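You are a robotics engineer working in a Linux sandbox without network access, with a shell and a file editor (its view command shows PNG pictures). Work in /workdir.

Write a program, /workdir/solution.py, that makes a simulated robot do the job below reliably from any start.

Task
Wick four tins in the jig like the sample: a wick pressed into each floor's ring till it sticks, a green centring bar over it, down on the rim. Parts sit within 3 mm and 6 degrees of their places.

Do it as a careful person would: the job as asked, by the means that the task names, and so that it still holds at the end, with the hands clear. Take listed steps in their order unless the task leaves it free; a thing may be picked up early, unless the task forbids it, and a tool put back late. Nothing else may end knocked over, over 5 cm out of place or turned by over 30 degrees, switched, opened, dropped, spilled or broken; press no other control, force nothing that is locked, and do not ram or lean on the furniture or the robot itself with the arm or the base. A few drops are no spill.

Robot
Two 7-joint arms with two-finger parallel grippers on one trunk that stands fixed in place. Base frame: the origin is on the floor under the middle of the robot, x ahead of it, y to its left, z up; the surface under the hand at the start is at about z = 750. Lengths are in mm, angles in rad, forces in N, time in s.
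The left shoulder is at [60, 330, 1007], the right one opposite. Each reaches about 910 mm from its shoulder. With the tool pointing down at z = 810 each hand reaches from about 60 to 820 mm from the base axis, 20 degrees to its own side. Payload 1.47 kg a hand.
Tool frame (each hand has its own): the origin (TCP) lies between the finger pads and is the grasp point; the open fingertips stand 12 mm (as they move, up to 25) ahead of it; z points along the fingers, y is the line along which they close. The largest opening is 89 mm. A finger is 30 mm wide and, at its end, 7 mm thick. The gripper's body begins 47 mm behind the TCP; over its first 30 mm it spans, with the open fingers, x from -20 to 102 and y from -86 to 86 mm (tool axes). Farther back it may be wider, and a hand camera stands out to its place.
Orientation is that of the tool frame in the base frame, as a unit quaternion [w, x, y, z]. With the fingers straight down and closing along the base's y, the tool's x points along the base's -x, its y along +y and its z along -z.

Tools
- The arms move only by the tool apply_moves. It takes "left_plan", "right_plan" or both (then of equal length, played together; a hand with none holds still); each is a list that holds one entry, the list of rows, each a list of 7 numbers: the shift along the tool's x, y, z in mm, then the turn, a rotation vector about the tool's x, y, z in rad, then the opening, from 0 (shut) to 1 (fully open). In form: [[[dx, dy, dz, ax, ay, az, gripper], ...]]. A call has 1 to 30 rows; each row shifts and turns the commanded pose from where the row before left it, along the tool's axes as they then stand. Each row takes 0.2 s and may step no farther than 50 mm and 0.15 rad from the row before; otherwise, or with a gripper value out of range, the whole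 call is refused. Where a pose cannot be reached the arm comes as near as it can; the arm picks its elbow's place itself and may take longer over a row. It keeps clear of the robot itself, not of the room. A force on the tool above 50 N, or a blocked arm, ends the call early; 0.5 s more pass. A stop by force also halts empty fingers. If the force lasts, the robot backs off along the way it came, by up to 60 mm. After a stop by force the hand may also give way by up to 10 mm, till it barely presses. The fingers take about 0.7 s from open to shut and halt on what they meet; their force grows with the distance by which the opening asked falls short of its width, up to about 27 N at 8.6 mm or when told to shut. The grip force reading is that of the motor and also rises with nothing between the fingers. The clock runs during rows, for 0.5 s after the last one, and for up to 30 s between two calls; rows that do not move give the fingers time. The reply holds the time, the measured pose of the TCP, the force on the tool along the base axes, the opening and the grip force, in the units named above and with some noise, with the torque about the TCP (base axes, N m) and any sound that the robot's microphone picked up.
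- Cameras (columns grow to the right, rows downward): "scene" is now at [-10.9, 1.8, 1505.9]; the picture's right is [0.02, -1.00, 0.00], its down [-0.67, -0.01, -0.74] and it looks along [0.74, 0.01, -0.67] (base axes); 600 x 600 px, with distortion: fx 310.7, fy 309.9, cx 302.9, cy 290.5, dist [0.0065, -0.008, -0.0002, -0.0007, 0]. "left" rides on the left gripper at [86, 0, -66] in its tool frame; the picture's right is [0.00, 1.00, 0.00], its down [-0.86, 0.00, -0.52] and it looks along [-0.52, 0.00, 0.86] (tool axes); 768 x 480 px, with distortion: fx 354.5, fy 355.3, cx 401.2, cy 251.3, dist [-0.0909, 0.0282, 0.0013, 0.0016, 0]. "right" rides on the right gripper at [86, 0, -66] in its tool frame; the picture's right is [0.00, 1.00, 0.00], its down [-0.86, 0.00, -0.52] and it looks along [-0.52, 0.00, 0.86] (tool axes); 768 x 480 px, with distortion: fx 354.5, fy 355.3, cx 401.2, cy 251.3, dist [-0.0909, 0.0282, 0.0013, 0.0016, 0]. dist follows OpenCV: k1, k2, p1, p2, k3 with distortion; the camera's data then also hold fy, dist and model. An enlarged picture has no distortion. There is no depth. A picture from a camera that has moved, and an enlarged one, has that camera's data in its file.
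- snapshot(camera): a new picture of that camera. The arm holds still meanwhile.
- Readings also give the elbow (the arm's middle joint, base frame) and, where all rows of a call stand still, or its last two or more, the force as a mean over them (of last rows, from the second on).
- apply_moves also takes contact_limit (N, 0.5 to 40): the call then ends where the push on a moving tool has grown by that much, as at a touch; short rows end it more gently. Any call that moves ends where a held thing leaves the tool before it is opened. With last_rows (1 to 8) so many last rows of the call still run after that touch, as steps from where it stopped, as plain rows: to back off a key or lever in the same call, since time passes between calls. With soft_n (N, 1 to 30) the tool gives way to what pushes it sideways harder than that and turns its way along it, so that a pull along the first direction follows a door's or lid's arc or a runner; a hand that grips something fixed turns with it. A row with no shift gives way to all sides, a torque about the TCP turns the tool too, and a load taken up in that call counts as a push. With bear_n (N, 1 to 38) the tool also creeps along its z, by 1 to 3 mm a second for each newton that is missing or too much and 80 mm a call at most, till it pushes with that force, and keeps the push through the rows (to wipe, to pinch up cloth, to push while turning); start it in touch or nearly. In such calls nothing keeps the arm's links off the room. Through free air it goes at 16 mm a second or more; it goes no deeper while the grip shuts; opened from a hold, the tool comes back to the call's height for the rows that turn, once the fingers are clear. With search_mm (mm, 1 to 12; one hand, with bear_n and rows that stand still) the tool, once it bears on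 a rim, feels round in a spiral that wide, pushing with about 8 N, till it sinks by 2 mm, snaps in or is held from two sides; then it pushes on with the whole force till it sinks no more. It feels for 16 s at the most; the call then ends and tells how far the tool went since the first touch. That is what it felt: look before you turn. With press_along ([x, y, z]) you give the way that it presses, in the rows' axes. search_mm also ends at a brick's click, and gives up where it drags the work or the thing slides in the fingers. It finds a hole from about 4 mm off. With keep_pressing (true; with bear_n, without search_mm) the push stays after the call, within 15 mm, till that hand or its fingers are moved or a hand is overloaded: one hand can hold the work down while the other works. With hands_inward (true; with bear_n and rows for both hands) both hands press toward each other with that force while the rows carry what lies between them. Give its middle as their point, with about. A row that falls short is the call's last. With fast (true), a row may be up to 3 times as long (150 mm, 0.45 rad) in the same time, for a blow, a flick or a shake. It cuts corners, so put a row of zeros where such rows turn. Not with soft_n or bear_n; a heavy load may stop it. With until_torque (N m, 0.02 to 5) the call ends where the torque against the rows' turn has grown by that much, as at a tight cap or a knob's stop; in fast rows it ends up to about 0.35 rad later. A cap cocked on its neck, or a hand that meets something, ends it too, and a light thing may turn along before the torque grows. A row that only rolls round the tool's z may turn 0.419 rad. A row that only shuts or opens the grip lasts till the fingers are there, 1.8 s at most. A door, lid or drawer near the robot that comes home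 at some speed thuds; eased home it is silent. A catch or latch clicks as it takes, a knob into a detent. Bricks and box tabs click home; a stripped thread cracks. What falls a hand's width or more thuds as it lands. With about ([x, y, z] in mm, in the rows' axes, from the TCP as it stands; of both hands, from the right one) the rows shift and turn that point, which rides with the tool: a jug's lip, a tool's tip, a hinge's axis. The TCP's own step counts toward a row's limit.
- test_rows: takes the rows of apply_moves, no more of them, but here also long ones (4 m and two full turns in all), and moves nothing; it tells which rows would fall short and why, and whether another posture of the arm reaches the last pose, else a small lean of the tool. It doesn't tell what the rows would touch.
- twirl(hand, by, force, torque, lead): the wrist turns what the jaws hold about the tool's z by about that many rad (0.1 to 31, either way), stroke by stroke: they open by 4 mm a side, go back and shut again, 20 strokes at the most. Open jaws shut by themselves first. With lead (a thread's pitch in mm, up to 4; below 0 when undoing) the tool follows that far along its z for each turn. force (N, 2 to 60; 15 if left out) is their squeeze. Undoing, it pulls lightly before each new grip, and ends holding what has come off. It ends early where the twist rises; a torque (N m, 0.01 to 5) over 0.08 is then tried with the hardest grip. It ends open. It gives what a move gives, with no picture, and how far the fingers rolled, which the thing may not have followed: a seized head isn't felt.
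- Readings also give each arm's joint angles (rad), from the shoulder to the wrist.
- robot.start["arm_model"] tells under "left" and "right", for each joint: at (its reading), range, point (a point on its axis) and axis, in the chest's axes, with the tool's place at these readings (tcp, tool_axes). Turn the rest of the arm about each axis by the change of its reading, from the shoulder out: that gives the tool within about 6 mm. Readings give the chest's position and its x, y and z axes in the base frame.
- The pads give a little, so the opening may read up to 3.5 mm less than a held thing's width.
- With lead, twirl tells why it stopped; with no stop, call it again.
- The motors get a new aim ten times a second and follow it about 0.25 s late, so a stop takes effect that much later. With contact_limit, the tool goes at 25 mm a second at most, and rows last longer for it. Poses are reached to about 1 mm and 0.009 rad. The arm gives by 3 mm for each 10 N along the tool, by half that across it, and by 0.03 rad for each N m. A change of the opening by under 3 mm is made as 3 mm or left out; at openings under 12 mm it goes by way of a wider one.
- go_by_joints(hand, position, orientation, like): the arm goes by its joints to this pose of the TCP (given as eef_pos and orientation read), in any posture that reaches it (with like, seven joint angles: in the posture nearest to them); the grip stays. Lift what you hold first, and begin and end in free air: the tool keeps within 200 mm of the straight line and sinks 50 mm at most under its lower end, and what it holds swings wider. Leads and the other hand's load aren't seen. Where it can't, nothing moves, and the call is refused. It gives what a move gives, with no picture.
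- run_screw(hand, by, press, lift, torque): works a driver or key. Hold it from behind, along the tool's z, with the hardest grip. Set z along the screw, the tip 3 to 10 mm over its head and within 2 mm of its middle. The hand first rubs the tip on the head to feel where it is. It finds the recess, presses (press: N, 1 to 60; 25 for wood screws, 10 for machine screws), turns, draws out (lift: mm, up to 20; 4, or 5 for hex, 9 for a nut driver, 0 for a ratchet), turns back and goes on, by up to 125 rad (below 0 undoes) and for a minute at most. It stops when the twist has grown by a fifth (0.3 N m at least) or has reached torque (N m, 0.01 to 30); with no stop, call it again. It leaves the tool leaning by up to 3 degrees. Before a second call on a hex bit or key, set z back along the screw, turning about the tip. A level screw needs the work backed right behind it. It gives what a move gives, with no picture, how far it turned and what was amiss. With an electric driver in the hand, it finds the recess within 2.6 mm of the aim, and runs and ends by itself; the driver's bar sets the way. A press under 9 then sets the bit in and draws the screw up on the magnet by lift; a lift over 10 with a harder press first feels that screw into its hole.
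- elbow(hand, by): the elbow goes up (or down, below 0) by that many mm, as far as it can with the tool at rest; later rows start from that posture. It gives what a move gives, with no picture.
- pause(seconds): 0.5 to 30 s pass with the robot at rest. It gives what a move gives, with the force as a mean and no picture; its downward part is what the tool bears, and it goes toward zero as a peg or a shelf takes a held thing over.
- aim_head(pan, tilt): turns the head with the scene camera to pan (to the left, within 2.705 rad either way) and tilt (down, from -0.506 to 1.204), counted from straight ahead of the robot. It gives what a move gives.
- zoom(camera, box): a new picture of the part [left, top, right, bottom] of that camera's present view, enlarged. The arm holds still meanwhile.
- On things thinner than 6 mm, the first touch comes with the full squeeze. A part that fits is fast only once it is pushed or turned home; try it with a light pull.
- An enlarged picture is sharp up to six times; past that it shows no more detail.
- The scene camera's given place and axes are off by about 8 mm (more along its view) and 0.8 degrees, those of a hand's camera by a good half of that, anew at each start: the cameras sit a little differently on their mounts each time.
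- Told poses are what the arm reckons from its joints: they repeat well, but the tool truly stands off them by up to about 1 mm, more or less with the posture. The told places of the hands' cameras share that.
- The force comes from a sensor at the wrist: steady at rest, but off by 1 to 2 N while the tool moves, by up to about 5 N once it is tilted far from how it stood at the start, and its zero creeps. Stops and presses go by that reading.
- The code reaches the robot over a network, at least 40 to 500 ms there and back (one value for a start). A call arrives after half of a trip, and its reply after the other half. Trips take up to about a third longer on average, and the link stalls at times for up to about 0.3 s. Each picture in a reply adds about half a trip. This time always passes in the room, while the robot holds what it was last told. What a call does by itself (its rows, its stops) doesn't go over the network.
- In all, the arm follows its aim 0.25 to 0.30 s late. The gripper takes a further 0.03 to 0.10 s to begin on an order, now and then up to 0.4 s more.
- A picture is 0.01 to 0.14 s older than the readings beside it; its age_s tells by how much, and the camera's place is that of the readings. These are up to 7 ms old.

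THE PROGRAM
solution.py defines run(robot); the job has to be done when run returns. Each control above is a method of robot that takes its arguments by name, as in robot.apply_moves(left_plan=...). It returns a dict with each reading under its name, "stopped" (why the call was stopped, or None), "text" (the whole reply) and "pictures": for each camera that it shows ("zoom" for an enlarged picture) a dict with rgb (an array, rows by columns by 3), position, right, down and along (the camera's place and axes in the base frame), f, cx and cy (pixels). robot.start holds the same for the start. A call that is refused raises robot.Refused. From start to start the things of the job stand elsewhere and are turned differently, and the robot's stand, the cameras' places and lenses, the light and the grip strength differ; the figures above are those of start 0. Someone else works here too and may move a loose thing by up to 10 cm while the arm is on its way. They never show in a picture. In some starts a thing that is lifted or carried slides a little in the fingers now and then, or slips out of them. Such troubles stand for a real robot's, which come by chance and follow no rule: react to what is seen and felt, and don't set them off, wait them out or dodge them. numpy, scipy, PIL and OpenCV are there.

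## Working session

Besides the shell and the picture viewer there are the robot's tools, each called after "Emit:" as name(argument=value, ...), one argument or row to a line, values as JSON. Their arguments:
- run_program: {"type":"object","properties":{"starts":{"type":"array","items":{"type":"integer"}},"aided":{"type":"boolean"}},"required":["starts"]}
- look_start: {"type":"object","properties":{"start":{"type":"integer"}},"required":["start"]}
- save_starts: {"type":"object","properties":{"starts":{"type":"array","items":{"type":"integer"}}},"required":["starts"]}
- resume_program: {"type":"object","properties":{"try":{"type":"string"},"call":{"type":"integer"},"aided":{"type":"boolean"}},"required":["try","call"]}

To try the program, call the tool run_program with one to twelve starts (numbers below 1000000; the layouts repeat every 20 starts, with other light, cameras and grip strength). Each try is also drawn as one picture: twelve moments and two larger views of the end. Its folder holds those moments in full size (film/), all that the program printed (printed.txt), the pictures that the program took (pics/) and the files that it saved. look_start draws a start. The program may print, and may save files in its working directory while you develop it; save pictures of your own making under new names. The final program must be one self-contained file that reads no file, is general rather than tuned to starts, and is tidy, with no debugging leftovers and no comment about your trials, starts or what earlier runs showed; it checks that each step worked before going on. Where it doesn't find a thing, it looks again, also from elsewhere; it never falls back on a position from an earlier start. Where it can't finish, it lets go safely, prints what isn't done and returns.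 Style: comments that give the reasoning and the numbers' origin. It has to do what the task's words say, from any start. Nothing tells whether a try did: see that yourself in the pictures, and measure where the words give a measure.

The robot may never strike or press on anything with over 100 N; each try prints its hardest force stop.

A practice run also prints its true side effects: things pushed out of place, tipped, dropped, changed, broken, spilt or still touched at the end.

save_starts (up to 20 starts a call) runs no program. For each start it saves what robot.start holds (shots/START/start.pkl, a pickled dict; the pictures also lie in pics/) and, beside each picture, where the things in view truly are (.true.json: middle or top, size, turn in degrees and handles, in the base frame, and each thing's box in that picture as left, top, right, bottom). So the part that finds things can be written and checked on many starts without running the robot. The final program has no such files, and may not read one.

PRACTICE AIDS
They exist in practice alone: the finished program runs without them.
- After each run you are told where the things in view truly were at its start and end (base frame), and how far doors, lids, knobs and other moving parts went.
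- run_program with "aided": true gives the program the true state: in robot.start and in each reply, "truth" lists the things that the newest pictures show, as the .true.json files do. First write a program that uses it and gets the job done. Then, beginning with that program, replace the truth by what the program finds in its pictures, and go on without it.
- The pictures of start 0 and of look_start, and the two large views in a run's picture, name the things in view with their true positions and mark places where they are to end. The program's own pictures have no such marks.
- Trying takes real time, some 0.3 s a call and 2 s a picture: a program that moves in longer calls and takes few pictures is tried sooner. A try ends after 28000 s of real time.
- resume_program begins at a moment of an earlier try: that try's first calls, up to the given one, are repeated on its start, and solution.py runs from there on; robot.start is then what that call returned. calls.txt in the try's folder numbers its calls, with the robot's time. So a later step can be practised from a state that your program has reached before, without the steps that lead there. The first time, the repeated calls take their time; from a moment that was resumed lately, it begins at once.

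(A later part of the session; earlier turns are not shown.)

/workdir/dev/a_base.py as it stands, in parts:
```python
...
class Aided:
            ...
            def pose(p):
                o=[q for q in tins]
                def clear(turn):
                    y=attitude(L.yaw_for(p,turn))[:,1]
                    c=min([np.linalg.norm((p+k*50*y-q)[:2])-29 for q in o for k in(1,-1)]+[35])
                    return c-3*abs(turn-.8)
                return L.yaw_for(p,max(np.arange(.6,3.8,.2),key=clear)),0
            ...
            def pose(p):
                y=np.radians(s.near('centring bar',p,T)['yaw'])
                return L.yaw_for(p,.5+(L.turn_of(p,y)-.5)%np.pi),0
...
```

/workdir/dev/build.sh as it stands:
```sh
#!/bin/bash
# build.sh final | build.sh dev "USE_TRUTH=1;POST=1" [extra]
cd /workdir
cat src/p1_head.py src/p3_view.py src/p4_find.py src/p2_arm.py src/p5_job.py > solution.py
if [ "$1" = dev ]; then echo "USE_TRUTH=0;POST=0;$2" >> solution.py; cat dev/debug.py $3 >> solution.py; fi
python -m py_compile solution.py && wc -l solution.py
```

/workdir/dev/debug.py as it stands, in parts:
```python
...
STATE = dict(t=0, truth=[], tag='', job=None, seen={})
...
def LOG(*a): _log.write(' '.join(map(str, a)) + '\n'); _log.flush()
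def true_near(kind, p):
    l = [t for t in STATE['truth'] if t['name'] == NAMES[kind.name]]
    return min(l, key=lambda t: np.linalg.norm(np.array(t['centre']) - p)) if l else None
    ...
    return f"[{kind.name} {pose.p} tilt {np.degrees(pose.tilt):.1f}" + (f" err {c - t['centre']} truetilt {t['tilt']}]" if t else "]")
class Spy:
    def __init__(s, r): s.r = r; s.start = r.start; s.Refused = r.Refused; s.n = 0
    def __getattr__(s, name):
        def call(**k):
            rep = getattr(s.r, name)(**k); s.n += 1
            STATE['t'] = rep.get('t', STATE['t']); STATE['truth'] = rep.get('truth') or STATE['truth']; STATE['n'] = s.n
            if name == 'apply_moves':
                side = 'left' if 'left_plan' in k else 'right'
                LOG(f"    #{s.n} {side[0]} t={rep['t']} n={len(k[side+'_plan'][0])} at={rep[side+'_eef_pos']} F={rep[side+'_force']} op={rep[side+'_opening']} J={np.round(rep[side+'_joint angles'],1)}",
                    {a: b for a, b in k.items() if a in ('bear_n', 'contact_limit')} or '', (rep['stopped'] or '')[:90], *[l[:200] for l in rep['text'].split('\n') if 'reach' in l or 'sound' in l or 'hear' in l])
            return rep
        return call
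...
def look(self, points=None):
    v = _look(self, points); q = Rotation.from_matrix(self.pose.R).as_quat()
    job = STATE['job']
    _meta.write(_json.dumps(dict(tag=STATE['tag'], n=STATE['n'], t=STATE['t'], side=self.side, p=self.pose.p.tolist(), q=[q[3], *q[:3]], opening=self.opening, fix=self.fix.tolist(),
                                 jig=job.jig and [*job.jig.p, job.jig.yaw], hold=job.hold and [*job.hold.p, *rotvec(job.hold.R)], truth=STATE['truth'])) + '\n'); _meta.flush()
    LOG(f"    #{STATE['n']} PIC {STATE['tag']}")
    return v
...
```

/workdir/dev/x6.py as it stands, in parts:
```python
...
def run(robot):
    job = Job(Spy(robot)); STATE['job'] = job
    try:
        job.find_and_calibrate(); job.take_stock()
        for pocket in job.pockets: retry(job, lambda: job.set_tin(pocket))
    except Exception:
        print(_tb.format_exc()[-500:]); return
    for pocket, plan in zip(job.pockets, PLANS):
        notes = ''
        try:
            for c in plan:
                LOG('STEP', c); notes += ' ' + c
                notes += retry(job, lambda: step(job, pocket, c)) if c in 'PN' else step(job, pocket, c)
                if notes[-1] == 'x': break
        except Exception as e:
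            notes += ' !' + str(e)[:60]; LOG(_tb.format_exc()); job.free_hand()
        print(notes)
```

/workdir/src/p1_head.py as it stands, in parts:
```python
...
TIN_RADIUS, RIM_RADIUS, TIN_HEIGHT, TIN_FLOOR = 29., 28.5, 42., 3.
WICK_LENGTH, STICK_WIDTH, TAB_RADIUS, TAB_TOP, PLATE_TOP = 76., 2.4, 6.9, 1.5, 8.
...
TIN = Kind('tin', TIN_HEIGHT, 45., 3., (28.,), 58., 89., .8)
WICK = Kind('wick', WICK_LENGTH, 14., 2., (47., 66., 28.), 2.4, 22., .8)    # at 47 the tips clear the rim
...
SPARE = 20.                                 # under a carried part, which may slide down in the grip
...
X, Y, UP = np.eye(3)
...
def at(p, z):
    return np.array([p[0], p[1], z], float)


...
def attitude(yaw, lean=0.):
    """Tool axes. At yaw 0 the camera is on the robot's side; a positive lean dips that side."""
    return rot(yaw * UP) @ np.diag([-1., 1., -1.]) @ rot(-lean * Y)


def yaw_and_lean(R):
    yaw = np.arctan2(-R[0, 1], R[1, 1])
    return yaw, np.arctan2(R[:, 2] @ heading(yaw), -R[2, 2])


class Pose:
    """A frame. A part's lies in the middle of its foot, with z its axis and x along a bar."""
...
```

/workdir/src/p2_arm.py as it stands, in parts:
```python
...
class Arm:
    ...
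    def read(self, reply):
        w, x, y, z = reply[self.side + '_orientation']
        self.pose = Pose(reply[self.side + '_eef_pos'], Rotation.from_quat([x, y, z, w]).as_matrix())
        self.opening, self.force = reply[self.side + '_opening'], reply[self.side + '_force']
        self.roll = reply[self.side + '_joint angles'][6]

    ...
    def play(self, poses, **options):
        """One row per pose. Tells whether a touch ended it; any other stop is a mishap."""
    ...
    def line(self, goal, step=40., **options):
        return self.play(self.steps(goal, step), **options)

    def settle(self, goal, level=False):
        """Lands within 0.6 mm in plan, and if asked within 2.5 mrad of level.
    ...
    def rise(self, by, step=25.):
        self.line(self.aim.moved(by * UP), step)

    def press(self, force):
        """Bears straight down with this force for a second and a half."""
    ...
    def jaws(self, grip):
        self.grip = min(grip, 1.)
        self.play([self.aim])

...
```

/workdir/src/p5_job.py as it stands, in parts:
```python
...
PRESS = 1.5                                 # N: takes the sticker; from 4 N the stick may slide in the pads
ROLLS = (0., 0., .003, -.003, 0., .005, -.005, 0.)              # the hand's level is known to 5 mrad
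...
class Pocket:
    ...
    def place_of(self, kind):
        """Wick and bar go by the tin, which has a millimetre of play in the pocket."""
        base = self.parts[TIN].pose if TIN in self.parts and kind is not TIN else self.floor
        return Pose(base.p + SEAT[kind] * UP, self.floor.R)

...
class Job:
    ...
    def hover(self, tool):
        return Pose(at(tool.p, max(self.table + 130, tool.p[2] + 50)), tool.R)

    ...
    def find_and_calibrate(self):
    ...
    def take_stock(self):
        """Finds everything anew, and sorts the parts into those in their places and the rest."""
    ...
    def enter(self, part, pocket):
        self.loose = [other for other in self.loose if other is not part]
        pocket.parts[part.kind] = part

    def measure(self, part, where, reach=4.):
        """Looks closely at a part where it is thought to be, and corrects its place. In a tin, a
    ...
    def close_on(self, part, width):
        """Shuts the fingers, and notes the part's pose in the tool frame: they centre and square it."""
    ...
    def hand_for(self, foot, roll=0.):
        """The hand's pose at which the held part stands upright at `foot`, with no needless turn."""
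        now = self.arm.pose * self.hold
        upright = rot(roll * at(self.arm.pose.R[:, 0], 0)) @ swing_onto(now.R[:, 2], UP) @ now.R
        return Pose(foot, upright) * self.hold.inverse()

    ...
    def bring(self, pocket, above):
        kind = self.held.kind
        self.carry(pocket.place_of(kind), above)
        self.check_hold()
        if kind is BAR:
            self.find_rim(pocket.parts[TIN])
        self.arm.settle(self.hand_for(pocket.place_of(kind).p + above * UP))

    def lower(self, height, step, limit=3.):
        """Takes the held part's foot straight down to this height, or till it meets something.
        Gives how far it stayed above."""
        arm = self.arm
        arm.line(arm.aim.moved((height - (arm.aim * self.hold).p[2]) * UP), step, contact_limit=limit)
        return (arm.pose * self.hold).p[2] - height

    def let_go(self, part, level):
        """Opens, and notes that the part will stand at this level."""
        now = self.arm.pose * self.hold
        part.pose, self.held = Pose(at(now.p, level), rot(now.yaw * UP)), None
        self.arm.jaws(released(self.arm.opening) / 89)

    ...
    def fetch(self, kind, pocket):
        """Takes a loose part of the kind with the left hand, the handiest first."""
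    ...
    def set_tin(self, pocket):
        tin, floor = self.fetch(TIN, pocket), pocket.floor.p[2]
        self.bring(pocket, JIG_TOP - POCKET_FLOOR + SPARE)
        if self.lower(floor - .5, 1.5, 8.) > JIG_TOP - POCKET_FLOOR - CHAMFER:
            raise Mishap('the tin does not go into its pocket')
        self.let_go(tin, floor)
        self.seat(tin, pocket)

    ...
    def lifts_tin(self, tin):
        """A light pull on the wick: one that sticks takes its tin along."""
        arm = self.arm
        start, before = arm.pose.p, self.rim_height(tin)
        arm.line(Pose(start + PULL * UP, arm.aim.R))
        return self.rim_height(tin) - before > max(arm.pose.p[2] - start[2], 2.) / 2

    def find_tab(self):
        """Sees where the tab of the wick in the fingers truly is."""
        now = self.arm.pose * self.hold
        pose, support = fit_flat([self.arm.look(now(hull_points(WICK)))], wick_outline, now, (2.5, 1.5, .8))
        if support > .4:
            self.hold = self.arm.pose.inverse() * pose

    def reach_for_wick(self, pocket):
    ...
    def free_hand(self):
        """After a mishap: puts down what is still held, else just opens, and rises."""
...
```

```bash
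cd /workdir; for d in $(ls runs | awk -F_ '$1>=20'); do echo "== $d"; head -c 700 runs/$d/printed.txt; done 2>&1 | cut -c1-220 | head -230
```

```text
== 020_start59
1.5x25:1.4/0.5 52/51/0 | 2.5x25:2.5/0.2 85/52/34
1.5x25:1.5/0.1 47/47/0 | 2.5x25:2.4/0.3 86/51/35
1.5x25:1.5/0.2 52/52/0 | 2.5x25:2.3/0.5 52/52/0 | 4x12:3.9/0.7 86/52/34
1.5x25:1.5/0.2 51/52/0 | 2.5x25:2.4/0.4 86/51/35
== 021_start59
1x5:0.7/0.1 t0 4/0 | 1.2x25:1.2/0.2 t0 4/0 | 2.5x25:2.4/0.5 t0 5/0 | 1.2x25:1.1/0.3 t0 5/0 | 4x25:3.8/0.9 t0 5/0 | 1.2x25:1.2/0.1 t0 4/0 | 2.5x10:2.4/0.0 t0 4/0
0.0x0:-0.3/0.3 t0 5/0 | 1.2x25:1.1/0.2 t0 4/0 | 2.5x25:2.5/0.6 t0 4/0 | 1.2x25:1.2/0.2 t0 5/0 | 4x25:3.8/1.4 t0 5/0 | 1.2x25:1.3/0.2 t0 5/0 | 2.5x10:2.3/0.3 t0 5/0
1x10:0.9/0.2 t0 5/0 | 1.2x25:1.2/0.3 t0 3/0 | 2.5x25:2.4/0.5 t0 4/0 | 1.2x25:1.2/0.1 t0 3/0 | 4x25:3.7/1.1 t0 4/0 | 1.2x25:1.1/0.5 t0 4/0 | 2.5x10:2.1/0.1 t0 4/0
2.5x25:2.8/2.3 t0 0/0 | 1.2x25:1.3/0.1 t0 0/0 | 2.5x25:2.3/0.4 t0 5/0 | 1.2x25:1.2/0.2 t0 4/0 | 4x25:3.7/0.1 t0 5/0 | 1.2x25:1.2/0.1 t0 4/0 | 2.5x10:2.5/0.3 t0 5/0
== 022_start59
1.2:1.4S [0:0/0S] [6:0/0S] [7:1/0-] | 1.2:1.1S [0:0/0S] [6:0/0S] [7:0/0S] [8:3/0-] | 1.2:1.4- | 1.2:1.1- | 1.2:1.0- | 1.2:1.0-
2.5:-0.1- | 2.5:-0.1- | 4:-0.0- | 4:0.0- | 8:4.1- | 1.2:-0.1- | 1.2:0.1-
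Traceback (most recent call last):
  File "solution.py", line 242, in run
    L.line(L.aim,rest=20,bear_n=n); f=L.force; zp=L.p[2]
    ~~~~~~^^^^^^^^^^^^^^^^^^^^^^^^
  File "solution.py", line 72, in line
    return self.play(poses + poses[-1:]*rest, **options)
8:7.7/1.8S <17/17> <34/34> <57/57> [7:0/0S] [9:0/0S] [12:0/0S]
4:3.7/0.8- | 4:3.7/0.7S <17/17> <34/34> <57/57> [7:0/0S] [9:4/0-] | 4:3.8/0.6- | 1.2:1.1/0.3S <17/17> <34/34> <57/57> [7:0/0S] [9:0/0S] [12:0/0-]
15:14.6/3.6- | 15:14.4/3.4- | 1.2:1.0/0.3- | 1.2:0.9/0.2-
2.5:2.5/0.2- | 2.5:2.1/0.1- | 2.5:2.6/0.4- | 1.2:1.3/0.4S <17/17> <34/34> <57/57> [7:0/0S] [9:0/0-]
== 024_start59
tab [-0.73 -0.12 61.4 ] [ 0.  0. -1.]
1.3/0.3 o0.5 t4 z-5.6 - | 1.1/0.3 o0.6 t4 z-5.8 - | 2.3/0.2 o0.3 t4 z-5.7 - | 1.0/0.2 o0.7 t4 z-6.1 - | 2.2/0.6 o0.5 t6 z-5.8 - | 1.2/0.2 o0.8 t4 z-5.9 - | 3.6/0.5 o0.3 t6 z-6.2 - | 1.0/0.3 o0.8 t4 z-5.9 - | 2.3/0.2 o0.3
tab [-0.98  0.34 61.6 ] [-0.002  0.    -1.   ]
1.0/0.4 o0.3 t2 z-5.4 S | 1.4/0.2 o0.6 t1 z-5.4 S | 2.5/0.4 o0.7 t3 z-5.5 S | 1.3/0.1 o0.8 t2 z-5.5 S | 2.5/0.4 o0.4 t3 z-5.4 S | 1.1/0.1 o0.5 t4 z-5.5 S | 3.8/1.1 o0.8 t3 z-5.3 S | 1.1/0.4 o0.9 t5 z-5.5 - | 2.4/0.3 o0.5
tab [-9.90e-01  3.00e-02  6.15e+01] [ 0.     0.002 -1.   ]
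1.2/0.1 o0.5 t3 z-5.3 S | 1.1/0.4 o0.6 t== 025_start59
0 o0 [5/0]
1.5 o0 1.4/0.1 z853.5 t0 [0/0] [0/0] [0/0] [0/0] [0/0]
3 o0 2.9/0.2 z852.9 t0 [6/0]
6 o0 3.1/0.3 z838.5 t1 [5/0]
10 o1 5.0/0.4 z828.0 t2 [5/0]
15 o1 8.2/0.5 z819.8 t4 [5/0]
1.5 o0 1.4/0.1 z853.0 t0 [5/0]
6 o0 3.2/0.3 z839.4 t2 [5/0]

10 o0 5.2/0.3 z829.2 t1 [5/0]
1.5 o0 1.4/0.1 z852.7 t1 [5/0]
20 o0 7.8/0.9 z788.5 t31 [37/0]
fell

3 o1 1.8/0.2 z847.2 t0 [5/0]
6 o0 3.0/0.3 z838.5 t1 [5/0]
1.5 o0 1.4/0.2 z853.5 t0 [0/0] [2/0]
10 o1 5.0/0.5 z828.7 t1 [5/0]
3 o0 2.8/0.2 z853.0 t0 [6/0]
20 o0 7.2/0.6 z786.0 t29 [36/0]
fell

6 o0 4.1/0.1 z845.1 t0 [5/0]
3 o1 2.6/0.2 z852.8 t0 [5/0]
15 o1 8.2/0.7 z820.3 t3 [5/0]
1.5 o1 1.4/0.4 z852.9 t0 [5/0]
10 o1 4.8/0.3 z827.9 t2 [5/0]
1 o1 0.9/0.3 z8== 026_start59
0,0: 4,-5 t0 1.4/0.3 z-5.5 - | 0,15: -16,-0 t1 1.1/0.1 z-5.7 - | lost
lost
0,0: -2,1 t0 1.6/0.4 z-5.3 S | 0,15: -8,-1 t1 1.1/0.2 z-5.6 - | 0,0: 6,-3 t0 1.3/0.1 z-5.7 - | 15,0: 1,18 t1 1.2/0.2 z-5.8 - | 0,0: 2,3 t0 1.6/0.2 z-3.7 - | 0,-15: 10,-4 t1 1.0/0.3 z-5.2 - | lost
== 027_start59
lost
fell
== 028_start19
None
None
None
None None
== 029_start19
Looking again, since the wick is not in its place.
Looking again, since the wick is not where it was.
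Looking again, since the wick is not where it was.
Looking again, since the wick is not where it was.
Looking again, since the wick is not where it was.
Looking again, since the wick is not where it was.
Looking again, since the wick is not where it was.
Looking again, since the wick is not where it was.
Looking again, since the wick is not where it was.
Looking again, since the wick is not where it was.
Looking again, since the wick is not where it was.
Looking again, since the wick is not where it was.
Looking again, since the wick is not where it was.
Looking again, since the wick is not == 030_start19
zero   [-0.  0.  0.] [ 1. -4.  1.] [0 2 0 0 0 0 0]
zero   [-0.  0.  0.] [ 1. -4.  1.] [0 2 0 0 0 0 0]
z.4    [0.1 0.1 0.1] [ 1. -4.  1.] [-2  2  0  2  1 -2  0]
z.4    [-0.1  0.1 -0.4] [ 1. -4.  1.] [-2  2  0  2  1 -2  0]
z.4    [-0.   0.  -0.8] [ 1. -4.  1.] [-2  2  0  2  1 -2  0]
z.4    [0.  0.2 0.3] [ 1. -4.  1.] [-2  3  0  4  1 -5  0]
z.4    [ 0.   0.2 -0.2] [ 1. -4.  1.] [-2  3  0  4  1 -5  0]
z.4    [-0.1  0.1  0.4] [ 1. -4.  1.] [-2  5  2  4  1 -7 -2]
z3     [-0.1  0.1 -0.4] [ 1. -4.  1.] [ -3   9   2   7   3 -14  -2]
z3     [0.1 0.4 0. ] [ 1. -2.  1.] [ -3  12   4  12   5 -23  -4]
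z3     [0.4 0.4 0.1] [ 1. -2.  1.] [ -5  17   5  16   6 -29  -6]
z3slow [0.3 0.3 0. ] [ 1. -4.  1.] [ -5 == 031_start19
[ 0.4 -0.3 -0.1] [ 2. -3.  1.] | [ 0.5 -0.5  0.3] [-2.  2.  3.] | [0.4 0.5 0.1] [ 3. -2. -1.] | [-0.6 -0.3 -1. ] [-5.  1. -1.] | [ 0.1  0.3 -0.1] [ 6. -2. -1.] | [-0.4 -0.4 -0. ] [-3.  0. -1.] | 
[-0.5  0.5 -0.7] [ 0. -0. -0.] | [-0.2  0.2 -0. ] [ 0. -2. -0.] | [-0.   0.3 -0.4] [-0.  5. -0.] | [ 0.3 -0.  -0.4] [ 3. -4. -0.] | [ 0.1 -0.  -0.2] [-1. -3.  2.] | [-0.1 -0.2 -0.8] [1. 1. 4.] | 
[ 0.5 -0.4  1.1] [-8.  7. -3.] | [0.1 0.1 0.4] [ 2. -3. -3.] | [-0.5  0.1  0.6] [-0. -1.  3.] | [-0.2  0.5 -0.1] [3. 0. 3.] | [-0.1 -0.3  0.6] [-2. -2. -3.] | [-0.6 -0.3  0.5] [-1.  5. -1.] | 
== 032_start10
Looking again, since the tin did not go down.
Looking again, since the fingers missed the wick.
Looking again, since the bar is not in its place.
Looking again, since the left arm fell short.
(';')[0] if stop else 'fell short'))
<run_path>.Mishap: the left arm fell short

During handling of the above exception, another exception occurred:

Traceback (most recent call last):
  File "solution.py", line 1204, in run
    job.work(); job.report()
    ~~~~~~~~^^
  File "solution.py", line 1092, in work
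    self.free_hand()
    ~~~~~~~~~~~~~~^^
  File "solution.py", line 1152, in g
    try: r = f(self, *a, **k)
             ~^^^^^^^^^^^^^^^
  File "solution.py", line 1072, in free_hand
    arm.line== 032_start19
Looking again, since the bar did not go down.
Looking again, since the bar is not between the fingers.
Looking again, since the bar did not go down.
Looking again, since the bar did not go down.
Looking again, since the fingers missed the tin.
All four tins are wicked.
presses 11122233443 t 716.8 cpu 9
Traceback (most recent call last):
  File "solution.py", line 1206, in run
    if POST: print('bonds', post_mortem(job))
                            ~~~~~~~~~~~^^^^^
  File "solution.py", line 1194, in post_mortem
    job.travel(tool.moved(15 * UP)); STATE['tag'] = 'pm'; arm.trim(tool); arm.jaws(0.)
                                                          ^^^^^^^^
AttributeError: 'Arm' object== 032_start2
Looking again, since the fingers missed the wick.
Looking again, since the bar is not between the fingers.
Not done: wick 4, bar 4
presses 11222334 t 498.9 cpu 7
Traceback (most recent call last):
  File "solution.py", line 1206, in run
    if POST: print('bonds', post_mortem(job))
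                            ~~~~~~~~~~~^^^^^
  File "solution.py", line 1194, in post_mortem
    job.travel(tool.moved(15 * UP)); STATE['tag'] = 'pm'; arm.trim(tool); arm.jaws(0.)
                                                          ^^^^^^^^
AttributeError: 'Arm' object has no attribute 'trim'

== 033_start10
Looking again, since the bar is not where it was.
Looking again, since the bar is not where it was.
Looking again, since the bar is not where it was.
Looking again, since the bar is not where it was.
Looking again, since the bar is not where it was.
Looking again, since the bar is not where it was.
Looking again, since the bar is not where it was.
Looking again, since the bar is not where it was.
Looking again, since the bar is not where it was.
Looking again, since the bar is not where it was.
Looking again, since the bar is not where it was.
Looking again, since the bar is not where it was.
Looking again, since the bar is not where it was.
Looking again, since the bar is not where it was.
== 033_start4
Looking again, since the tin is not in its place.
Looking again, since the bar does not go over its wick.
Looking again, since the tin does not go into its pocket.
Looking again, since the tin is not where it was.
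Looking again, since the tin is not where it was.
Looking again, since the tin is not where it was.
Looking again, since the tin is not where it was.
Looking again, since the tin is not where it was.
Looking again, since the tin is not where it was.
Looking again, since the tin is not where it was.
Looking again, since the tin is not where it was.
Looking again, since the tin is not where it was.
Looking again, since the tin is not where it was.
Looking again, since the tin is not == 033_start9
Looking again, since the bar is not between the fingers.
Looking again, since the bar does not go over its wick.
All four tins are wicked.
presses 1122234 t 537.8 cpu 7
bonds ----
== 034_start19
F1.5 [ 0.3 -0.1  1.9] z-0.6 lean0.00 S(37,37)
F2.5 [-0.1  0.3  0.5] z-0.6 lean0.00 S(40,40)
F4 [-0.6  0.6  4.1] z-0.2 lean0.01 S(40,40)
F6 [-0.9  0.5  5.1] z-0.1 lean-0.01 S(40,40)
== 034_start2
F1.5 [-0.6  0.3  2.8] z-0.4 lean0.05 S(40,40)
F2.5 [-1.   0.2  2.7] z-1.1 lean0.10 S(40,40)
F4 [-1.1  0.2  3.8] z-3.2 lean0.16 -(40,79)
F6 [-2.4  1.7  7.3] z-2.0 lean0.25 -(40,76)
== 034_start9
F1.5 [ 0.8 -0.2  2.5] z0.0 lean0.06 S(38,38)
F2.5 [-0.8 -0.2  2.6] z0.1 lean0.10 S(40,40)
                         ~~~~~~~~~^^^^^^^^^^^^^
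  File "solution.py", line 1239, in tilt_test
    arm.play(arm.steps(up.moved(0, .35 * up.R[:, 1]), 40.)); arm.play(arm.steps(up.moved(0, .7 * up.R[:, 1]), 40.))
                                                             ~~~~~~~~^^^^^^^^^^^^^^^^^^^^^^^^^^^^^^^^^^^^^^^^^^^^^^
  File "solution.py", line 539, in play
    raise Mishap(f'the {self.side} arm ' + (stop.split(';')[0] if stop else 'fell short'))
<run_path>.Mishap: the left arm fell short

== 035_start19
^^^^^^^^^^^
  File "solution.py", line 891, in pick
    self.approach(part, tool)
    ~~~~~~~~~~~~~^^^^^^^^^^^^
  File "solution.py", line 874, in approach
    self.measure(part, 'between the fingers')
    ~~~~~~~~~~~~^^^^^^^^^^^^^^^^^^^^^^^^^^^^^
  File "solution.py", line 1173, in g
    try: r = f(self, *a, **k)
             ~^^^^^^^^^^^^^^^
  File "solution.py", line 837, in measure
    raise Mishap(f'the {part.kind.name} is not {where}')
<run_path>.Mishap: the tin is not between the fingers

== 036_start19
A:x
the tin is not in its pocket
the tin is not in its pocket
the tin is not in its pocket
```

```bash
cd /workdir; for d in $(ls runs | awk -F_ '$1>=35 && $1<=43'); do echo "== $d"; grep -v -E '^\s+(File|~|\^|r = |try|self|job|arm|raise|return)' runs/$d/printed.txt | uniq | head -c 600; done 2>&1 | cut -c1-200 | head -150; sed -n 1,60p dev/x3.py
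```

```text
== 035_start19
^^^^^^^^^^^
<run_path>.Mishap: the tin is not between the fingers

== 036_start19
A:x
the tin is not in its pocket
== 037_start19
wick . . . . . . <drop1 t0 z796> . . . . . <drop2 t0 z810> .
tin . . . . . . . . . . . . . .
bar . 0:[0,-22,52]t69 <drop1 t90 z759> . . . . 0:[-1,8,51]t20 <drop1 t0 z758> . . . . . . .
== 037_start4
wick . . . . . . . . . . . . . .
tin . . . . . . . . . . . . . .
bar . . . . . . . . . . . . . .
== 037_start59
wick . . . . . . . 2:[0,0,2]t0 . . <. t0 z796> . . . . .
tin . . . . . . . . . 2:[0,0,3]t1 . . . . .
bar . . . 2:[0,-1,3]t0 . . . . . . <drop1 t0 z758> . . . .
== 038_start4
A:S B+:S the tin is not in its place
the tin is not in its place
the tin is off its place
D:S the wick is off its place
== 039_start0
the left arm fell short
part, tool)
    reply = self.robot.apply_moves(**{self.side + '_plan': [rows]}, **options)
    rep = getattr(s.r, name)(**k); s.n += 1
Refused: row 1 steps farther than a row can; nothing moved

== 039_start13
the left arm fell short
== 039_start3
the left arm fell short
the hand met something on its way to the bar
== 039_start6
== 040_start4
{'stopped': None, 'text': 'every row is in reach', 'every row is in reach': ''}
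left hand would fall short: row 2 (row 2: the arm is stretched; short by 279.0 mm and 0.0 rad; no clear posture reaches the last pose from here)
Traceback (most recent call last):
Refused: the rows must be a list of 1 to 30 entries

== 041_start4
(300, 230)  ok ok ok ok ok ok
(290, 100)  ok ok ok ok ok ok
(300, 400)  ok ok ok ok ok ok
(280, -20)  ok ok ok ok ok ok
[ 0.3  0.3 -0.2  1.6  0.1  1.2 -0.2]
t: 35.9
left_eef_pos: [229.8, 559.8, 1079.7]
left_orientation: [-0.001, 0.731, -0.683, 0.001]
left_force: [0.3, -0.1, 0.1]
left_torque: [0.01, 0.05, 0.01]
left_opening: 88.8
left_gripper_force: 0.0
le [-2.37, 0.684, 2.255, 2.297, -0.52, 1.356, -1.963] [399.6, -450.0, 1000.3] [-25.8, -471.1, 1255.1] None
== 042_start0
Looking again, since the wick is off its place.
All four tins are wicked.
presses  1+ 2+ 3+ 4++ t 565.5 cpu 47
bonds 4..1 x(40,56)!x(40,32)!
== 042_start15
Looking again, since the fingers missed the wick.
All four tins are wicked.
presses  cp cp 1+ 2 cp cp 2- 2- 2+ 3+ 4- 4+ cp cp t 957.4 cpu 105
bonds 4..1 !x(40,57)Sx(40,31)
== 043_start14
 P U+(0.2,0.2,2.5) TS B Tx
 P TS B TS U+(-0.4,-0.1,3.4) TS B !the bar does not go over its wick
 P U+(-0.3,0.1,3.2) TS B TS U+(-0.3,-0.6,0.8) TS
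 P TS B TS U+(-1.0,-0.1,3.0) TS B TS
== 043_start8
 P U-(-0.3,0.3,2.0) TS B TS U+(0.0,0.2,1.5) TS
 P TS B TS U+(-1.2,-0.1,2.0) TS B TS
 P U+(-0.4,0.4,1.3) TS B TS U-(-1.1,-0.1,2.0) TS
 P TS B TS U-(-0.7,-0.3,2.3) TS B !the bar does not go over its wick

# ---- experiment: how do carried parts slide or fall?
def run(robot):
    spy = Spy(robot); job = Job(spy); STATE['job'] = job; Job.find_parts = truth_parts
    job.arm = job.right; job.use(job.left); job.find_and_calibrate(); arm = job.left
    for kind in (WICK, TIN, BAR):
        notes, fresh = [], True
        for n in range(COUNT):
            try:
                if fresh: job.take_stock(); fresh = False
                parts = [p for p in job.loose if p.kind is kind and apart(p.pose.p, arm.shoulder) < 680]
                if not parts: break
                part = min(parts, key=lambda p: abs(apart(p.pose.p, arm.shoulder) - 450))
                home = part.pose; job.pick(part, job.choose_grasp(part, home))
                def where():
                    arm.look(); t = true_near(kind, arm.pose.p); return arm.pose.inverse()(t['centre']), t['tilt']
                c0, t0 = where(); base = arm.aim; lift = 90 if kind is WICK else 55; note = '.'
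                out = heading(arm.azimuth(base.p) + np.pi / 2) * 120
                for k, goal in enumerate([base.moved(lift * UP), base.moved(lift * UP + out), base.moved(lift * UP)]):
                    note = f'drop{k}'
                    arm.line(goal, 20.); c, t = where(); note = '.'
                    if np.linalg.norm(c - c0) > 2 or abs(t - t0) > 1: notes.append(f"{k}:{np.round(c - c0).astype(int)}t{t}".replace(' ', ',').replace(',,', ',').replace('[,', '[')); c0, t0 = c, t
                notes.append(note)
                job.lower(home.p[2] + 22, 20.); job.lower(home.p[2] - 1, 3., 2.); job.let_go(); arm.line(job.hover(arm.aim)); part.pose = Pose(at(part.pose.p, home.p[2]), part.pose.R)
            except Mishap as m:
                arm.look(); t = true_near(kind, arm.pose.p); job.held = None
                notes.append(f"<{note if 'left the tool' in str(m) else str(m)[4:30]} t{t['tilt']} z{t['centre'][2]:.0f}>"); job.free_hand(); fresh = True
        print(kind.name, ' '.join(notes))
```

```bash
cd /workdir; tail -1 runs/045_start3/meta.jsonl | python -c "
import json,sys
d=json.loads(sys.stdin.read())
for t in d['truth'][:20]:
    if t['name'] in ('tabbed wick','candle tin','wicking jig'): print(t)
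" | head -5; ls runs/045_start3; grep -n "STEP" runs/045_start3/log.txt | head -3; grep -n -B3 -A1 "STEP" runs/045_start3/log.txt | head -8 | cut -c1-200; sed -n 1,5p runs/045_start3/calls.txt | cut -c1-200; cat dev/x2.py | head -50
```

```text
{'name': 'wicking jig', 'centre': [546.0, 176.0, 761.0], 'size': [185.0, 185.0, 22.0], 'yaw': -171.0, 'tilt': 0, 'foot_top_z': [750.0, 772.0]}
{'name': 'candle tin', 'centre': [491.0, 215.0, 783.0], 'size': [58.0, 58.0, 42.0], 'yaw': 81.0, 'tilt': 0, 'foot_top_z': [762.0, 804.0]}
{'name': 'tabbed wick', 'centre': [584.0, 230.0, 803.0], 'size': [15.0, 15.0, 76.0], 'yaw': -124.0, 'tilt': 0, 'foot_top_z': [765.0, 841.0]}
{'name': 'candle tin', 'centre': [584.0, 230.0, 783.0], 'size': [58.0, 58.0, 42.0], 'yaw': 70.0, 'tilt': 0, 'foot_top_z': [762.0, 804.0]}
{'name': 'tabbed wick', 'centre': [490.0, 215.0, 803.0], 'size': [15.0, 15.0, 76.0], 'yaw': -156.0, 'tilt': 0, 'foot_top_z': [765.0, 841.0]}
calls.txt
film
film.png
log.txt
meta.jsonl
pics
printed.txt
solution.py
174:STEP N
195:STEP b
228:STEP s
171-    #156 PIC set_tin
172-follow_jig (0.0s): True [544.7 176.1 769.9] yaw 0.165 x=[-1.    0.44  0.  ] sup=0.69
173-set_tin (0.4s): 
174:STEP N
175-choose_grasp wick (0.1s): left [639.  -16.4 820.9] turn 1.76 lean 0.00 jaws 22.0 goal [584.3 231.5 762.9]
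--
192-    #171 l t=231.0 n=7 at=[583.9, 229.9, 828.7] F=[0.2, 0.0, 0.1] op=2.4 J=[ 0.6  0.4 -0.5  2.   0.2  0.8 -2.4]  
193-    #172 l t=232.0 n=2 at=[584.3, 230.8, 829.1] F=[0.1, -0.1, -0.2] op=2.4 J=[ 0.6  0.4 -0.5  2.   0.2  0.8 -2.4]  
1 0.1 s test_rows
2 3.9 s apply_moves
3 4.0 s test_rows
4 9.8 s apply_moves
5 9.8 s snapshot

# ---- experiment: several ways of pressing and testing, each judged by tilting the tin
def tilt_test(job, pocket):
    tin, arm = pocket.parts[TIN], job.left
    wick = pocket.parts.pop(WICK)
    tool = job.choose_grasp(tin, pocket.floor)
    job.pick(tin, tool)
    arm.rise(90, 25.); up = arm.aim
    arm.play([up.moved(0, a * up.R[:, 1]) for a in np.linspace(.14, .7, 5)])
    arm.look(); t, w = true_near(TIN, arm.pose.p), true_near(WICK, arm.pose.p)
    arm.line(up); arm.settle(job.hand_for(pocket.floor.p + 16 * UP)); job.lower(pocket.floor.p[2] - .5, 2.5, 8.); job.let_go(); job.seat(tin, pocket)
    wick.pose = pocket.place_of(WICK)
    pocket.parts[WICK] = wick
    return abs(t['tilt'] - w['tilt']) < 3

def lift_test(job, pocket, by=2.8):
    arm, tin = job.left, pocket.parts[TIN]
    before = job.rim_rise(tin); start = arm.pose.p
    arm.line(Pose(start + by * UP, arm.aim.R))
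    return '+' if job.rim_rise(tin)[2] - before[2] > (arm.pose.p[2] - start[2]) / 2 else '-', start

def trial(job, pocket, how, wick):
    arm, tin = job.left, pocket.parts[TIN]
    job.measure(tin, 'in its pocket'); foot = pocket.place_of(WICK).p; note = how
    arm.settle(job.hand_for(foot + (1.2 if how == 'N' else 2) * UP), level=True)
    if how != 'N': arm.press(1.5)
    if how in 'BC':
        r, start = lift_test(job, pocket); note += r
        if how == 'B': arm.line(Pose(at(arm.aim.p, start[2] + .2), arm.aim.R))
        else: arm.press(1.5)
    job.let_go()
    if how == 'R':
        job.close_on(wick); r, start = lift_test(job, pocket, 3.5); note += r
        arm.line(Pose(at(arm.aim.p, start[2] + .4), arm.aim.R)); arm.jaws(.18)
    job.seat(wick, pocket)
    if how == 'D':
        job.measure(tin, 'in its pocket')
        retry(job, lambda: job.set_bar(pocket)); bar = pocket.parts.pop(BAR); job.loose.append(bar)
        tool = job.choose_grasp(bar, pocket.place_of(BAR)) if 0 else Pose(at(arm.aim.p, pocket.place_of(BAR).p[2] + 34), arm.aim.R)
        arm.line(tool, 20.); arm.settle(tool); job.held, job.hold = bar, job.close_on(bar); arm.rise(55, 5.)
        first = min((f for f in job.first_places if f.kind is BAR and all(apart(f.pose.p, b.pose.p) > 20 for b in job.loose if b is not bar)), key=lambda f: apart(f.pose.p, job.jig.p))
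        job.put_down(first.pose)
    return note

def retry(job, f):
    try: return f()
    except Mishap: job.free_hand(); job.take_stock(); return f()

def run(robot):
    spy = Spy(robot); job = Job(spy); STATE['job'] = job; Job.find_parts = truth_parts
```

```bash
cd /workdir; grep -h -i -o -E "(sound|hear)[^#]{0,80}" runs/04[2-5]*/log.txt | sort | uniq -c | sort -rn | head -5
python - <<'E'
import re
s=open('/workdir/dev/debug.py').read()
s=s.replace("""op={rep[side+'_opening']} J=""","""op={rep[side+'_opening']} tl={_tl(rep[side+'_orientation'])} M={rep[side+'_torque']} J=""")
s=s.replace("class Spy:","def _tl(q): return np.round(Rotation.from_quat([*q[1:], q[0]]).as_matrix()[:2, 2] * 1e3).astype(int).tolist()\nclass Spy:")
open('/workdir/dev/debug.py','w').write(s)
E
cat > dev/x7.py <<'E'

# ---- experiment: strength of the bond under a sideways poke
def state(job, pocket):
    job.left.look(); t, w = true_near(TIN, pocket.floor.p), true_near(WICK, pocket.floor.p)
    return t, w

def poke(job, pocket, upto=12):
    arm, wick = job.left, pocket.parts[WICK]
    arm.line(job.hover(arm.aim), 20.); job.measure(wick, 'there'); arm.jaws(0.)
    R = attitude(yaw_and_lean(arm.aim.R)[0]); y = R[:, 1]
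    touch = wick.pose(WICK_LENGTH * UP) + (24.5 - 5) * UP - (7.5 + 1.2) * y
    arm.line(Pose(touch - 5 * y + 15 * UP, R)); arm.line(Pose(touch - 5 * y, R), 10.); arm.settle(Pose(touch - 3 * y, R))
    t0, w0 = state(job, pocket); out = ''
    for d in np.arange(0, upto + .1, 1.5):
        arm.play([Pose(touch + d * y, R)] * 3)
        t, w = state(job, pocket)
        out += f" {(arm.pose.p - touch) @ y:.1f}:w{w['tilt']}t{t['tilt']}s{(np.array(t['centre']) - t0['centre']) @ y:.0f}"
        if w['tilt'] - t['tilt'] >= 3: break
    arm.line(Pose(touch - 5 * y, R), 1.5); arm.line(job.hover(arm.aim), 20.)
    return out

def top_press(job, pocket, force):
    arm, wick = job.left, pocket.parts[WICK]
    arm.line(job.hover(arm.aim), 20.); job.measure(wick, 'there'); arm.jaws(0.)
    R = attitude(yaw_and_lean(arm.aim.R)[0]); y = R[:, 1]
    touch = wick.pose(WICK_LENGTH * UP) + 24.5 * UP - 3.5 * y
    arm.line(Pose(touch + 4 * UP, R), 10.); arm.settle(Pose(touch + 2 * UP, R))
    arm.play([arm.aim] * 15, bear_n=force, press_along=(-UP @ arm.aim.R).tolist()); f = arm.force; z = arm.pose.p[2] - touch[2]
    arm.aim = Pose(at(arm.aim.p, arm.pose.p[2] - .4 * f[2]), arm.aim.R)
    t, w = state(job, pocket)
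    arm.rise(8, 2.)
    return f" top{f}z{z:.1f}w{w['tilt']}"

def retry(job, f):
    try: return f()
    except Mishap: job.free_hand(); job.take_stock(); return f()

def place(job, pocket, force):
    arm = job.left
    wick = job.fetch(WICK, pocket); job.bring(pocket, TIN_HEIGHT - TIN_FLOOR + SPARE)
    job.measure(pocket.parts[TIN], 'in its pocket'); foot = pocket.place_of(WICK).p
    job.lower(foot[2] + 4, 2.5); arm.settle(job.hand_for(foot + 2 * UP), level=True)
    arm.press(force); f = arm.force
    job.let_go(wick, foot[2]); job.enter(wick, pocket)
    return f"P{force}{f}"

def run(robot):
    job = Job(Spy(robot)); STATE['job'] = job
    try:
        job.find_and_calibrate(); job.take_stock()
        for pocket in job.pockets: retry(job, lambda: job.set_tin(pocket))
    except Exception:
        print(_tb.format_exc()[-500:]); return
    for pocket, (force, top) in zip(job.pockets, PLANS):
        notes = ''
        try:
            LOG('STEP P'); notes += retry(job, lambda: place(job, pocket, force))
            if top: LOG('STEP top'); notes += top_press(job, pocket, top)
            LOG('STEP poke'); notes += poke(job, pocket)
        except Exception as e:
            notes += ' !' + str(e)[:60]; LOG(_tb.format_exc()); job.free_hand()
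        print(notes)
E
dev/build.sh dev "PLANS=[(1.5,0),(1.5,4),(1.5,10),(5,0)]" dev/x7.py
```

```text
1660 solution.py
```

Emit:
run_program(
  starts=[3,8],
  aided=true,
)

```text
start 3: the program ran to its end; ended at 568 s after 428 calls; force stops 0; side effects: none; picture: runs/046_start3/film.png
truly, at the start (base frame, mm): wicking jig middle [547.0, 176.0, 761.0], turned -171.0 degrees; candle tin middle [445.0, 450.0, 771.0], turned 117.0 degrees; tabbed wick middle [641.0, -16.0, 796.0], turned -101.0 degrees; centring bar middle [491.0, -153.0, 758.0], turned 164.0 degrees; candle tin middle [542.0, 371.0, 771.0], turned 81.0 degrees; tabbed wick middle [634.0, -54.0, 796.0], turned -101.0 degrees; centring bar middle [498.0, 8.0, 758.0], turned -31.0 degrees; candle tin middle [642.0, 371.0, 771.0], turned -83.0 degrees; tabbed wick middle [626.0, -91.0, 796.0], turned -101.0 degrees; centring bar middle [531.0, -80.0, 758.0], turned 127.0 degrees; candle tin middle [472.0, 561.0, 771.0], turned -47.0 degrees; tabbed wick middle [619.0, -128.0, 796.0], turned -101.0 degrees; centring bar middle [448.0, -79.0, 758.0], turned -85.0 degrees; wick plate middle [627.0, -72.0, 754.0], turned -101.0 degrees
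truly, at the end (base frame, mm): wicking jig middle [547.0, 176.0, 761.0], turned -171.0 degrees; candle tin middle [585.0, 231.0, 783.0], turned 97.0 degrees; tabbed wick middle [585.0, 230.0, 803.0], turned -127.0 degrees; centring bar middle [491.0, -153.0, 758.0], turned 164.0 degrees; candle tin middle [600.0, 137.0, 783.0], turned 82.0 degrees; tabbed wick middle [491.0, 215.0, 803.0], turned -143.0 degrees; centring bar middle [498.0, 8.0, 758.0], turned -31.0 degrees; candle tin middle [507.0, 120.0, 783.0], turned -39.0 degrees; centring bar middle [531.0, -80.0, 758.0], turned 127.0 degrees; candle tin middle [491.0, 216.0, 783.0], turned -101.0 degrees; tabbed wick middle [507.0, 121.0, 803.0], turned -86.0 degrees; centring bar middle [448.0, -79.0, 758.0], turned -85.0 degrees; wick plate middle [626.0, -71.0, 754.0], turned -101.0 degrees; sample board middle [777.0, 237.0, 793.0], turned -86.0 degrees; metal sheet middle [829.0, -88.0, 751.0], turned -93.0 degrees; candle jar middle [889.0, -1.0, 798.0], turned -20.0 degrees
truly, parts that move: spray button slides from 0 (shut) to 4 (open) mm: -0 at the start, -0 to -0 on the way, -0 at the end
P1.5[0.1, -0.1, 2.6] 0.4:w0t0s0 1.5:w1t0s1 2.4:w1t0s1 4.7:w3t0s1
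P1.5[0.7, -0.4, 1.9] top[0.2, -0.5, 3.9]z0.6w0 -0.1:w0t0s0 1.6:w1t0s0 2.6:w2t0s0 4.6:w4t0s0
P1.5[-0.1, -0.2, 2.8] top[-0.2, 0.2, 4.3]z-19.4w0 0.1:w0t0s0 1.1:w1t0s0 3.2:w2t0s0 4.3:w3t0s0
P5[-1.4, 0.4, 4.5] -0.1:w0t0s0 1.9:w2t0s0 2.8:w2t0s0 5.0:w4t0s0

start 8: the program ran to its end; ended at 549 s after 323 calls; force stops 0; side effects: none; picture: runs/046_start8/film.png
truly, at the start (base frame, mm): wicking jig middle [515.0, 140.0, 761.0], turned -90.0 degrees; candle tin middle [451.0, 335.0, 771.0], turned -80.0 degrees; tabbed wick middle [540.0, -62.0, 796.0], turned -86.0 degrees; centring bar middle [363.0, 99.0, 758.0], turned -92.0 degrees; candle tin middle [378.0, 424.0, 771.0], turned 66.0 degrees; tabbed wick middle [542.0, -100.0, 796.0], turned -86.0 degrees; centring bar middle [456.0, -44.0, 758.0], turned 77.0 degrees; candle tin middle [483.0, 466.0, 771.0], turned -9.0 degrees; tabbed wick middle [545.0, -138.0, 796.0], turned -86.0 degrees; centring bar middle [368.0, -83.0, 758.0], turned -66.0 degrees; candle tin middle [365.0, 229.0, 771.0], turned 23.0 degrees; tabbed wick middle [548.0, -176.0, 796.0], turned -86.0 degrees; centring bar middle [462.0, -198.0, 758.0], turned -71.0 degrees; wick plate middle [541.0, -119.0, 754.0], turned -86.0 degrees; metal sheet middle [729.0, -138.0, 751.0], turned -93.0 degrees; candle jar middle [789.0, -51.0, 798.0], turned -20.0 degrees
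truly, at the end (base frame, mm): wicking jig middle [515.0, 140.0, 761.0], turned -90.0 degrees; candle tin middle [468.0, 186.0, 783.0], turned -100.0 degrees; tabbed wick middle [562.0, 189.0, 803.0], turned -131.0 degrees; centring bar middle [363.0, 99.0, 758.0], turned -92.0 degrees; candle tin middle [563.0, 92.0, 783.0], turned 21.0 degrees; tabbed wick middle [468.0, 186.0, 803.0], turned -144.0 degrees; centring bar middle [456.0, -44.0, 758.0], turned 77.0 degrees; candle tin middle [467.0, 92.0, 783.0], turned -54.0 degrees; tabbed wick middle [563.0, 92.0, 803.0], turned -147.0 degrees; centring bar middle [368.0, -83.0, 758.0], turned -66.0 degrees; candle tin middle [562.0, 188.0, 783.0], turned 24.0 degrees; tabbed wick middle [467.0, 92.0, 803.0], turned -70.0 degrees; centring bar middle [462.0, -198.0, 758.0], turned -71.0 degrees; wick plate middle [541.0, -120.0, 754.0], turned -86.0 degrees; sample board middle [695.0, 156.0, 793.0], turned -88.0 degrees; candle jar middle [789.0, -51.0, 798.0], turned -20.0 degrees
P1.5[-0.4, 0.1, 1.8] -0.6:w0t0s0 1.6:w0t0s0 2.7:w0t0s1 4.0:w1t0s1 5.8:w2t0s1 7.2:w4t0s1
P1.5[-0.7, 0.3, 2.1] top[2.1, -0.4, 2.1]z-6.4w0 0.2:w0t0s0 1.0:w0t0s0 3.1:w1t0s0 4.2:w2t0s0 6.4:w4t0s0
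P1.5[-0.4, 0.3, 1.6] top[-0.2, 0.2, 4.2]z-20.3w0 -0.2:w2t0s0 1.9:w3t0s0
P5[-0.6, -0.3, 2.8] -0.4:w0t0s0 1.7:w0t0s0 2.9:w1t0s0 3.9:w2t0s0 6.2:w4t0s0
```

```bash
cd /workdir; cat > dev/x8.py <<'E'

# ---- experiment: pull and release in the air; how far may the stick be pushed over?
def poke(job, pocket, degrees):
    arm, wick = job.left, pocket.parts[WICK]
    arm.line(job.hover(arm.aim), 20.); job.measure(pocket.parts[TIN], 'there'); job.measure(wick, 'there'); arm.jaws(0.)
    R = attitude(yaw_and_lean(arm.aim.R)[0]); y = R[:, 1]
    touch = wick.pose(WICK_LENGTH * UP) + (24.5 - 5) * UP - (7.5 + 1.2) * y
    arm.line(Pose(touch - 6 * y + 15 * UP, R)); arm.line(Pose(touch - 6 * y, R), 10.)
    for d in np.arange(degrees * 1.3 - 2, 25, 1.2):
        arm.line(Pose(touch + d * y, R), 1.5); arm.look()
        t, w = true_near(TIN, pocket.floor.p), true_near(WICK, pocket.floor.p)
        if w['tilt'] >= degrees: break
    arm.line(Pose(touch - 6 * y, R), 1.5); arm.line(job.hover(arm.aim), 20.)
    return f"({d:.1f}:w{w['tilt']}t{t['tilt']})"

def prove(job, pocket, wick, direct=False, barred=False):
    arm, note = job.left, ''
    for roll in ROLLS:
        if not direct: job.close_on(wick, WICK.width)
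        if job.lifts_tin(pocket.parts[TIN]):
            job.let_go(wick, pocket.place_of(WICK).p[2]); return note + '+'
        note += '-'
        if not barred:
            arm.rise(10, 4.); job.find_tab(); job.measure(pocket.parts[TIN], 'in its pocket'); job.lower(pocket.place_of(WICK).p[2] + 4, 2.5)
        arm.settle(job.hand_for(pocket.place_of(WICK).p + 2 * UP, roll), level=True); arm.press(PRESS)
        if not direct: job.let_go(wick, pocket.place_of(WICK).p[2])
    if direct: job.let_go(wick, pocket.place_of(WICK).p[2])
    return note

_step = step
def step(job, pocket, c):
    arm = job.left
    if c.isdigit(): return poke(job, pocket, int(c))
    if c == 'A': return prove(job, pocket, pocket.parts[WICK])
    if c == 'a': return prove(job, pocket, job.reach_for_wick(pocket), barred=True)
    if c == 'D':
        wick = job.fetch(WICK, pocket); job.bring(pocket, TIN_HEIGHT - TIN_FLOOR + SPARE); job.measure(pocket.parts[TIN], 'in its pocket')
        job.lower(pocket.place_of(WICK).p[2] + 4, 2.5); arm.settle(job.hand_for(pocket.place_of(WICK).p + 2 * UP), level=True); arm.press(PRESS)
        note = prove(job, pocket, wick, direct=True); job.enter(wick, pocket); return note
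    return _step(job, pocket, c)
E
cat dev/x6.py dev/x8.py > /tmp/x.py; sed -i "s/if c in 'PN' else/if c in 'PND' else/" /tmp/x.py; dev/build.sh dev "PLANS=['PAT1T2T4T7T','DT2T3T5T','PAT1T3T5T','DT1T2T4T']" /tmp/x.py
```

```text
1717 solution.py
```

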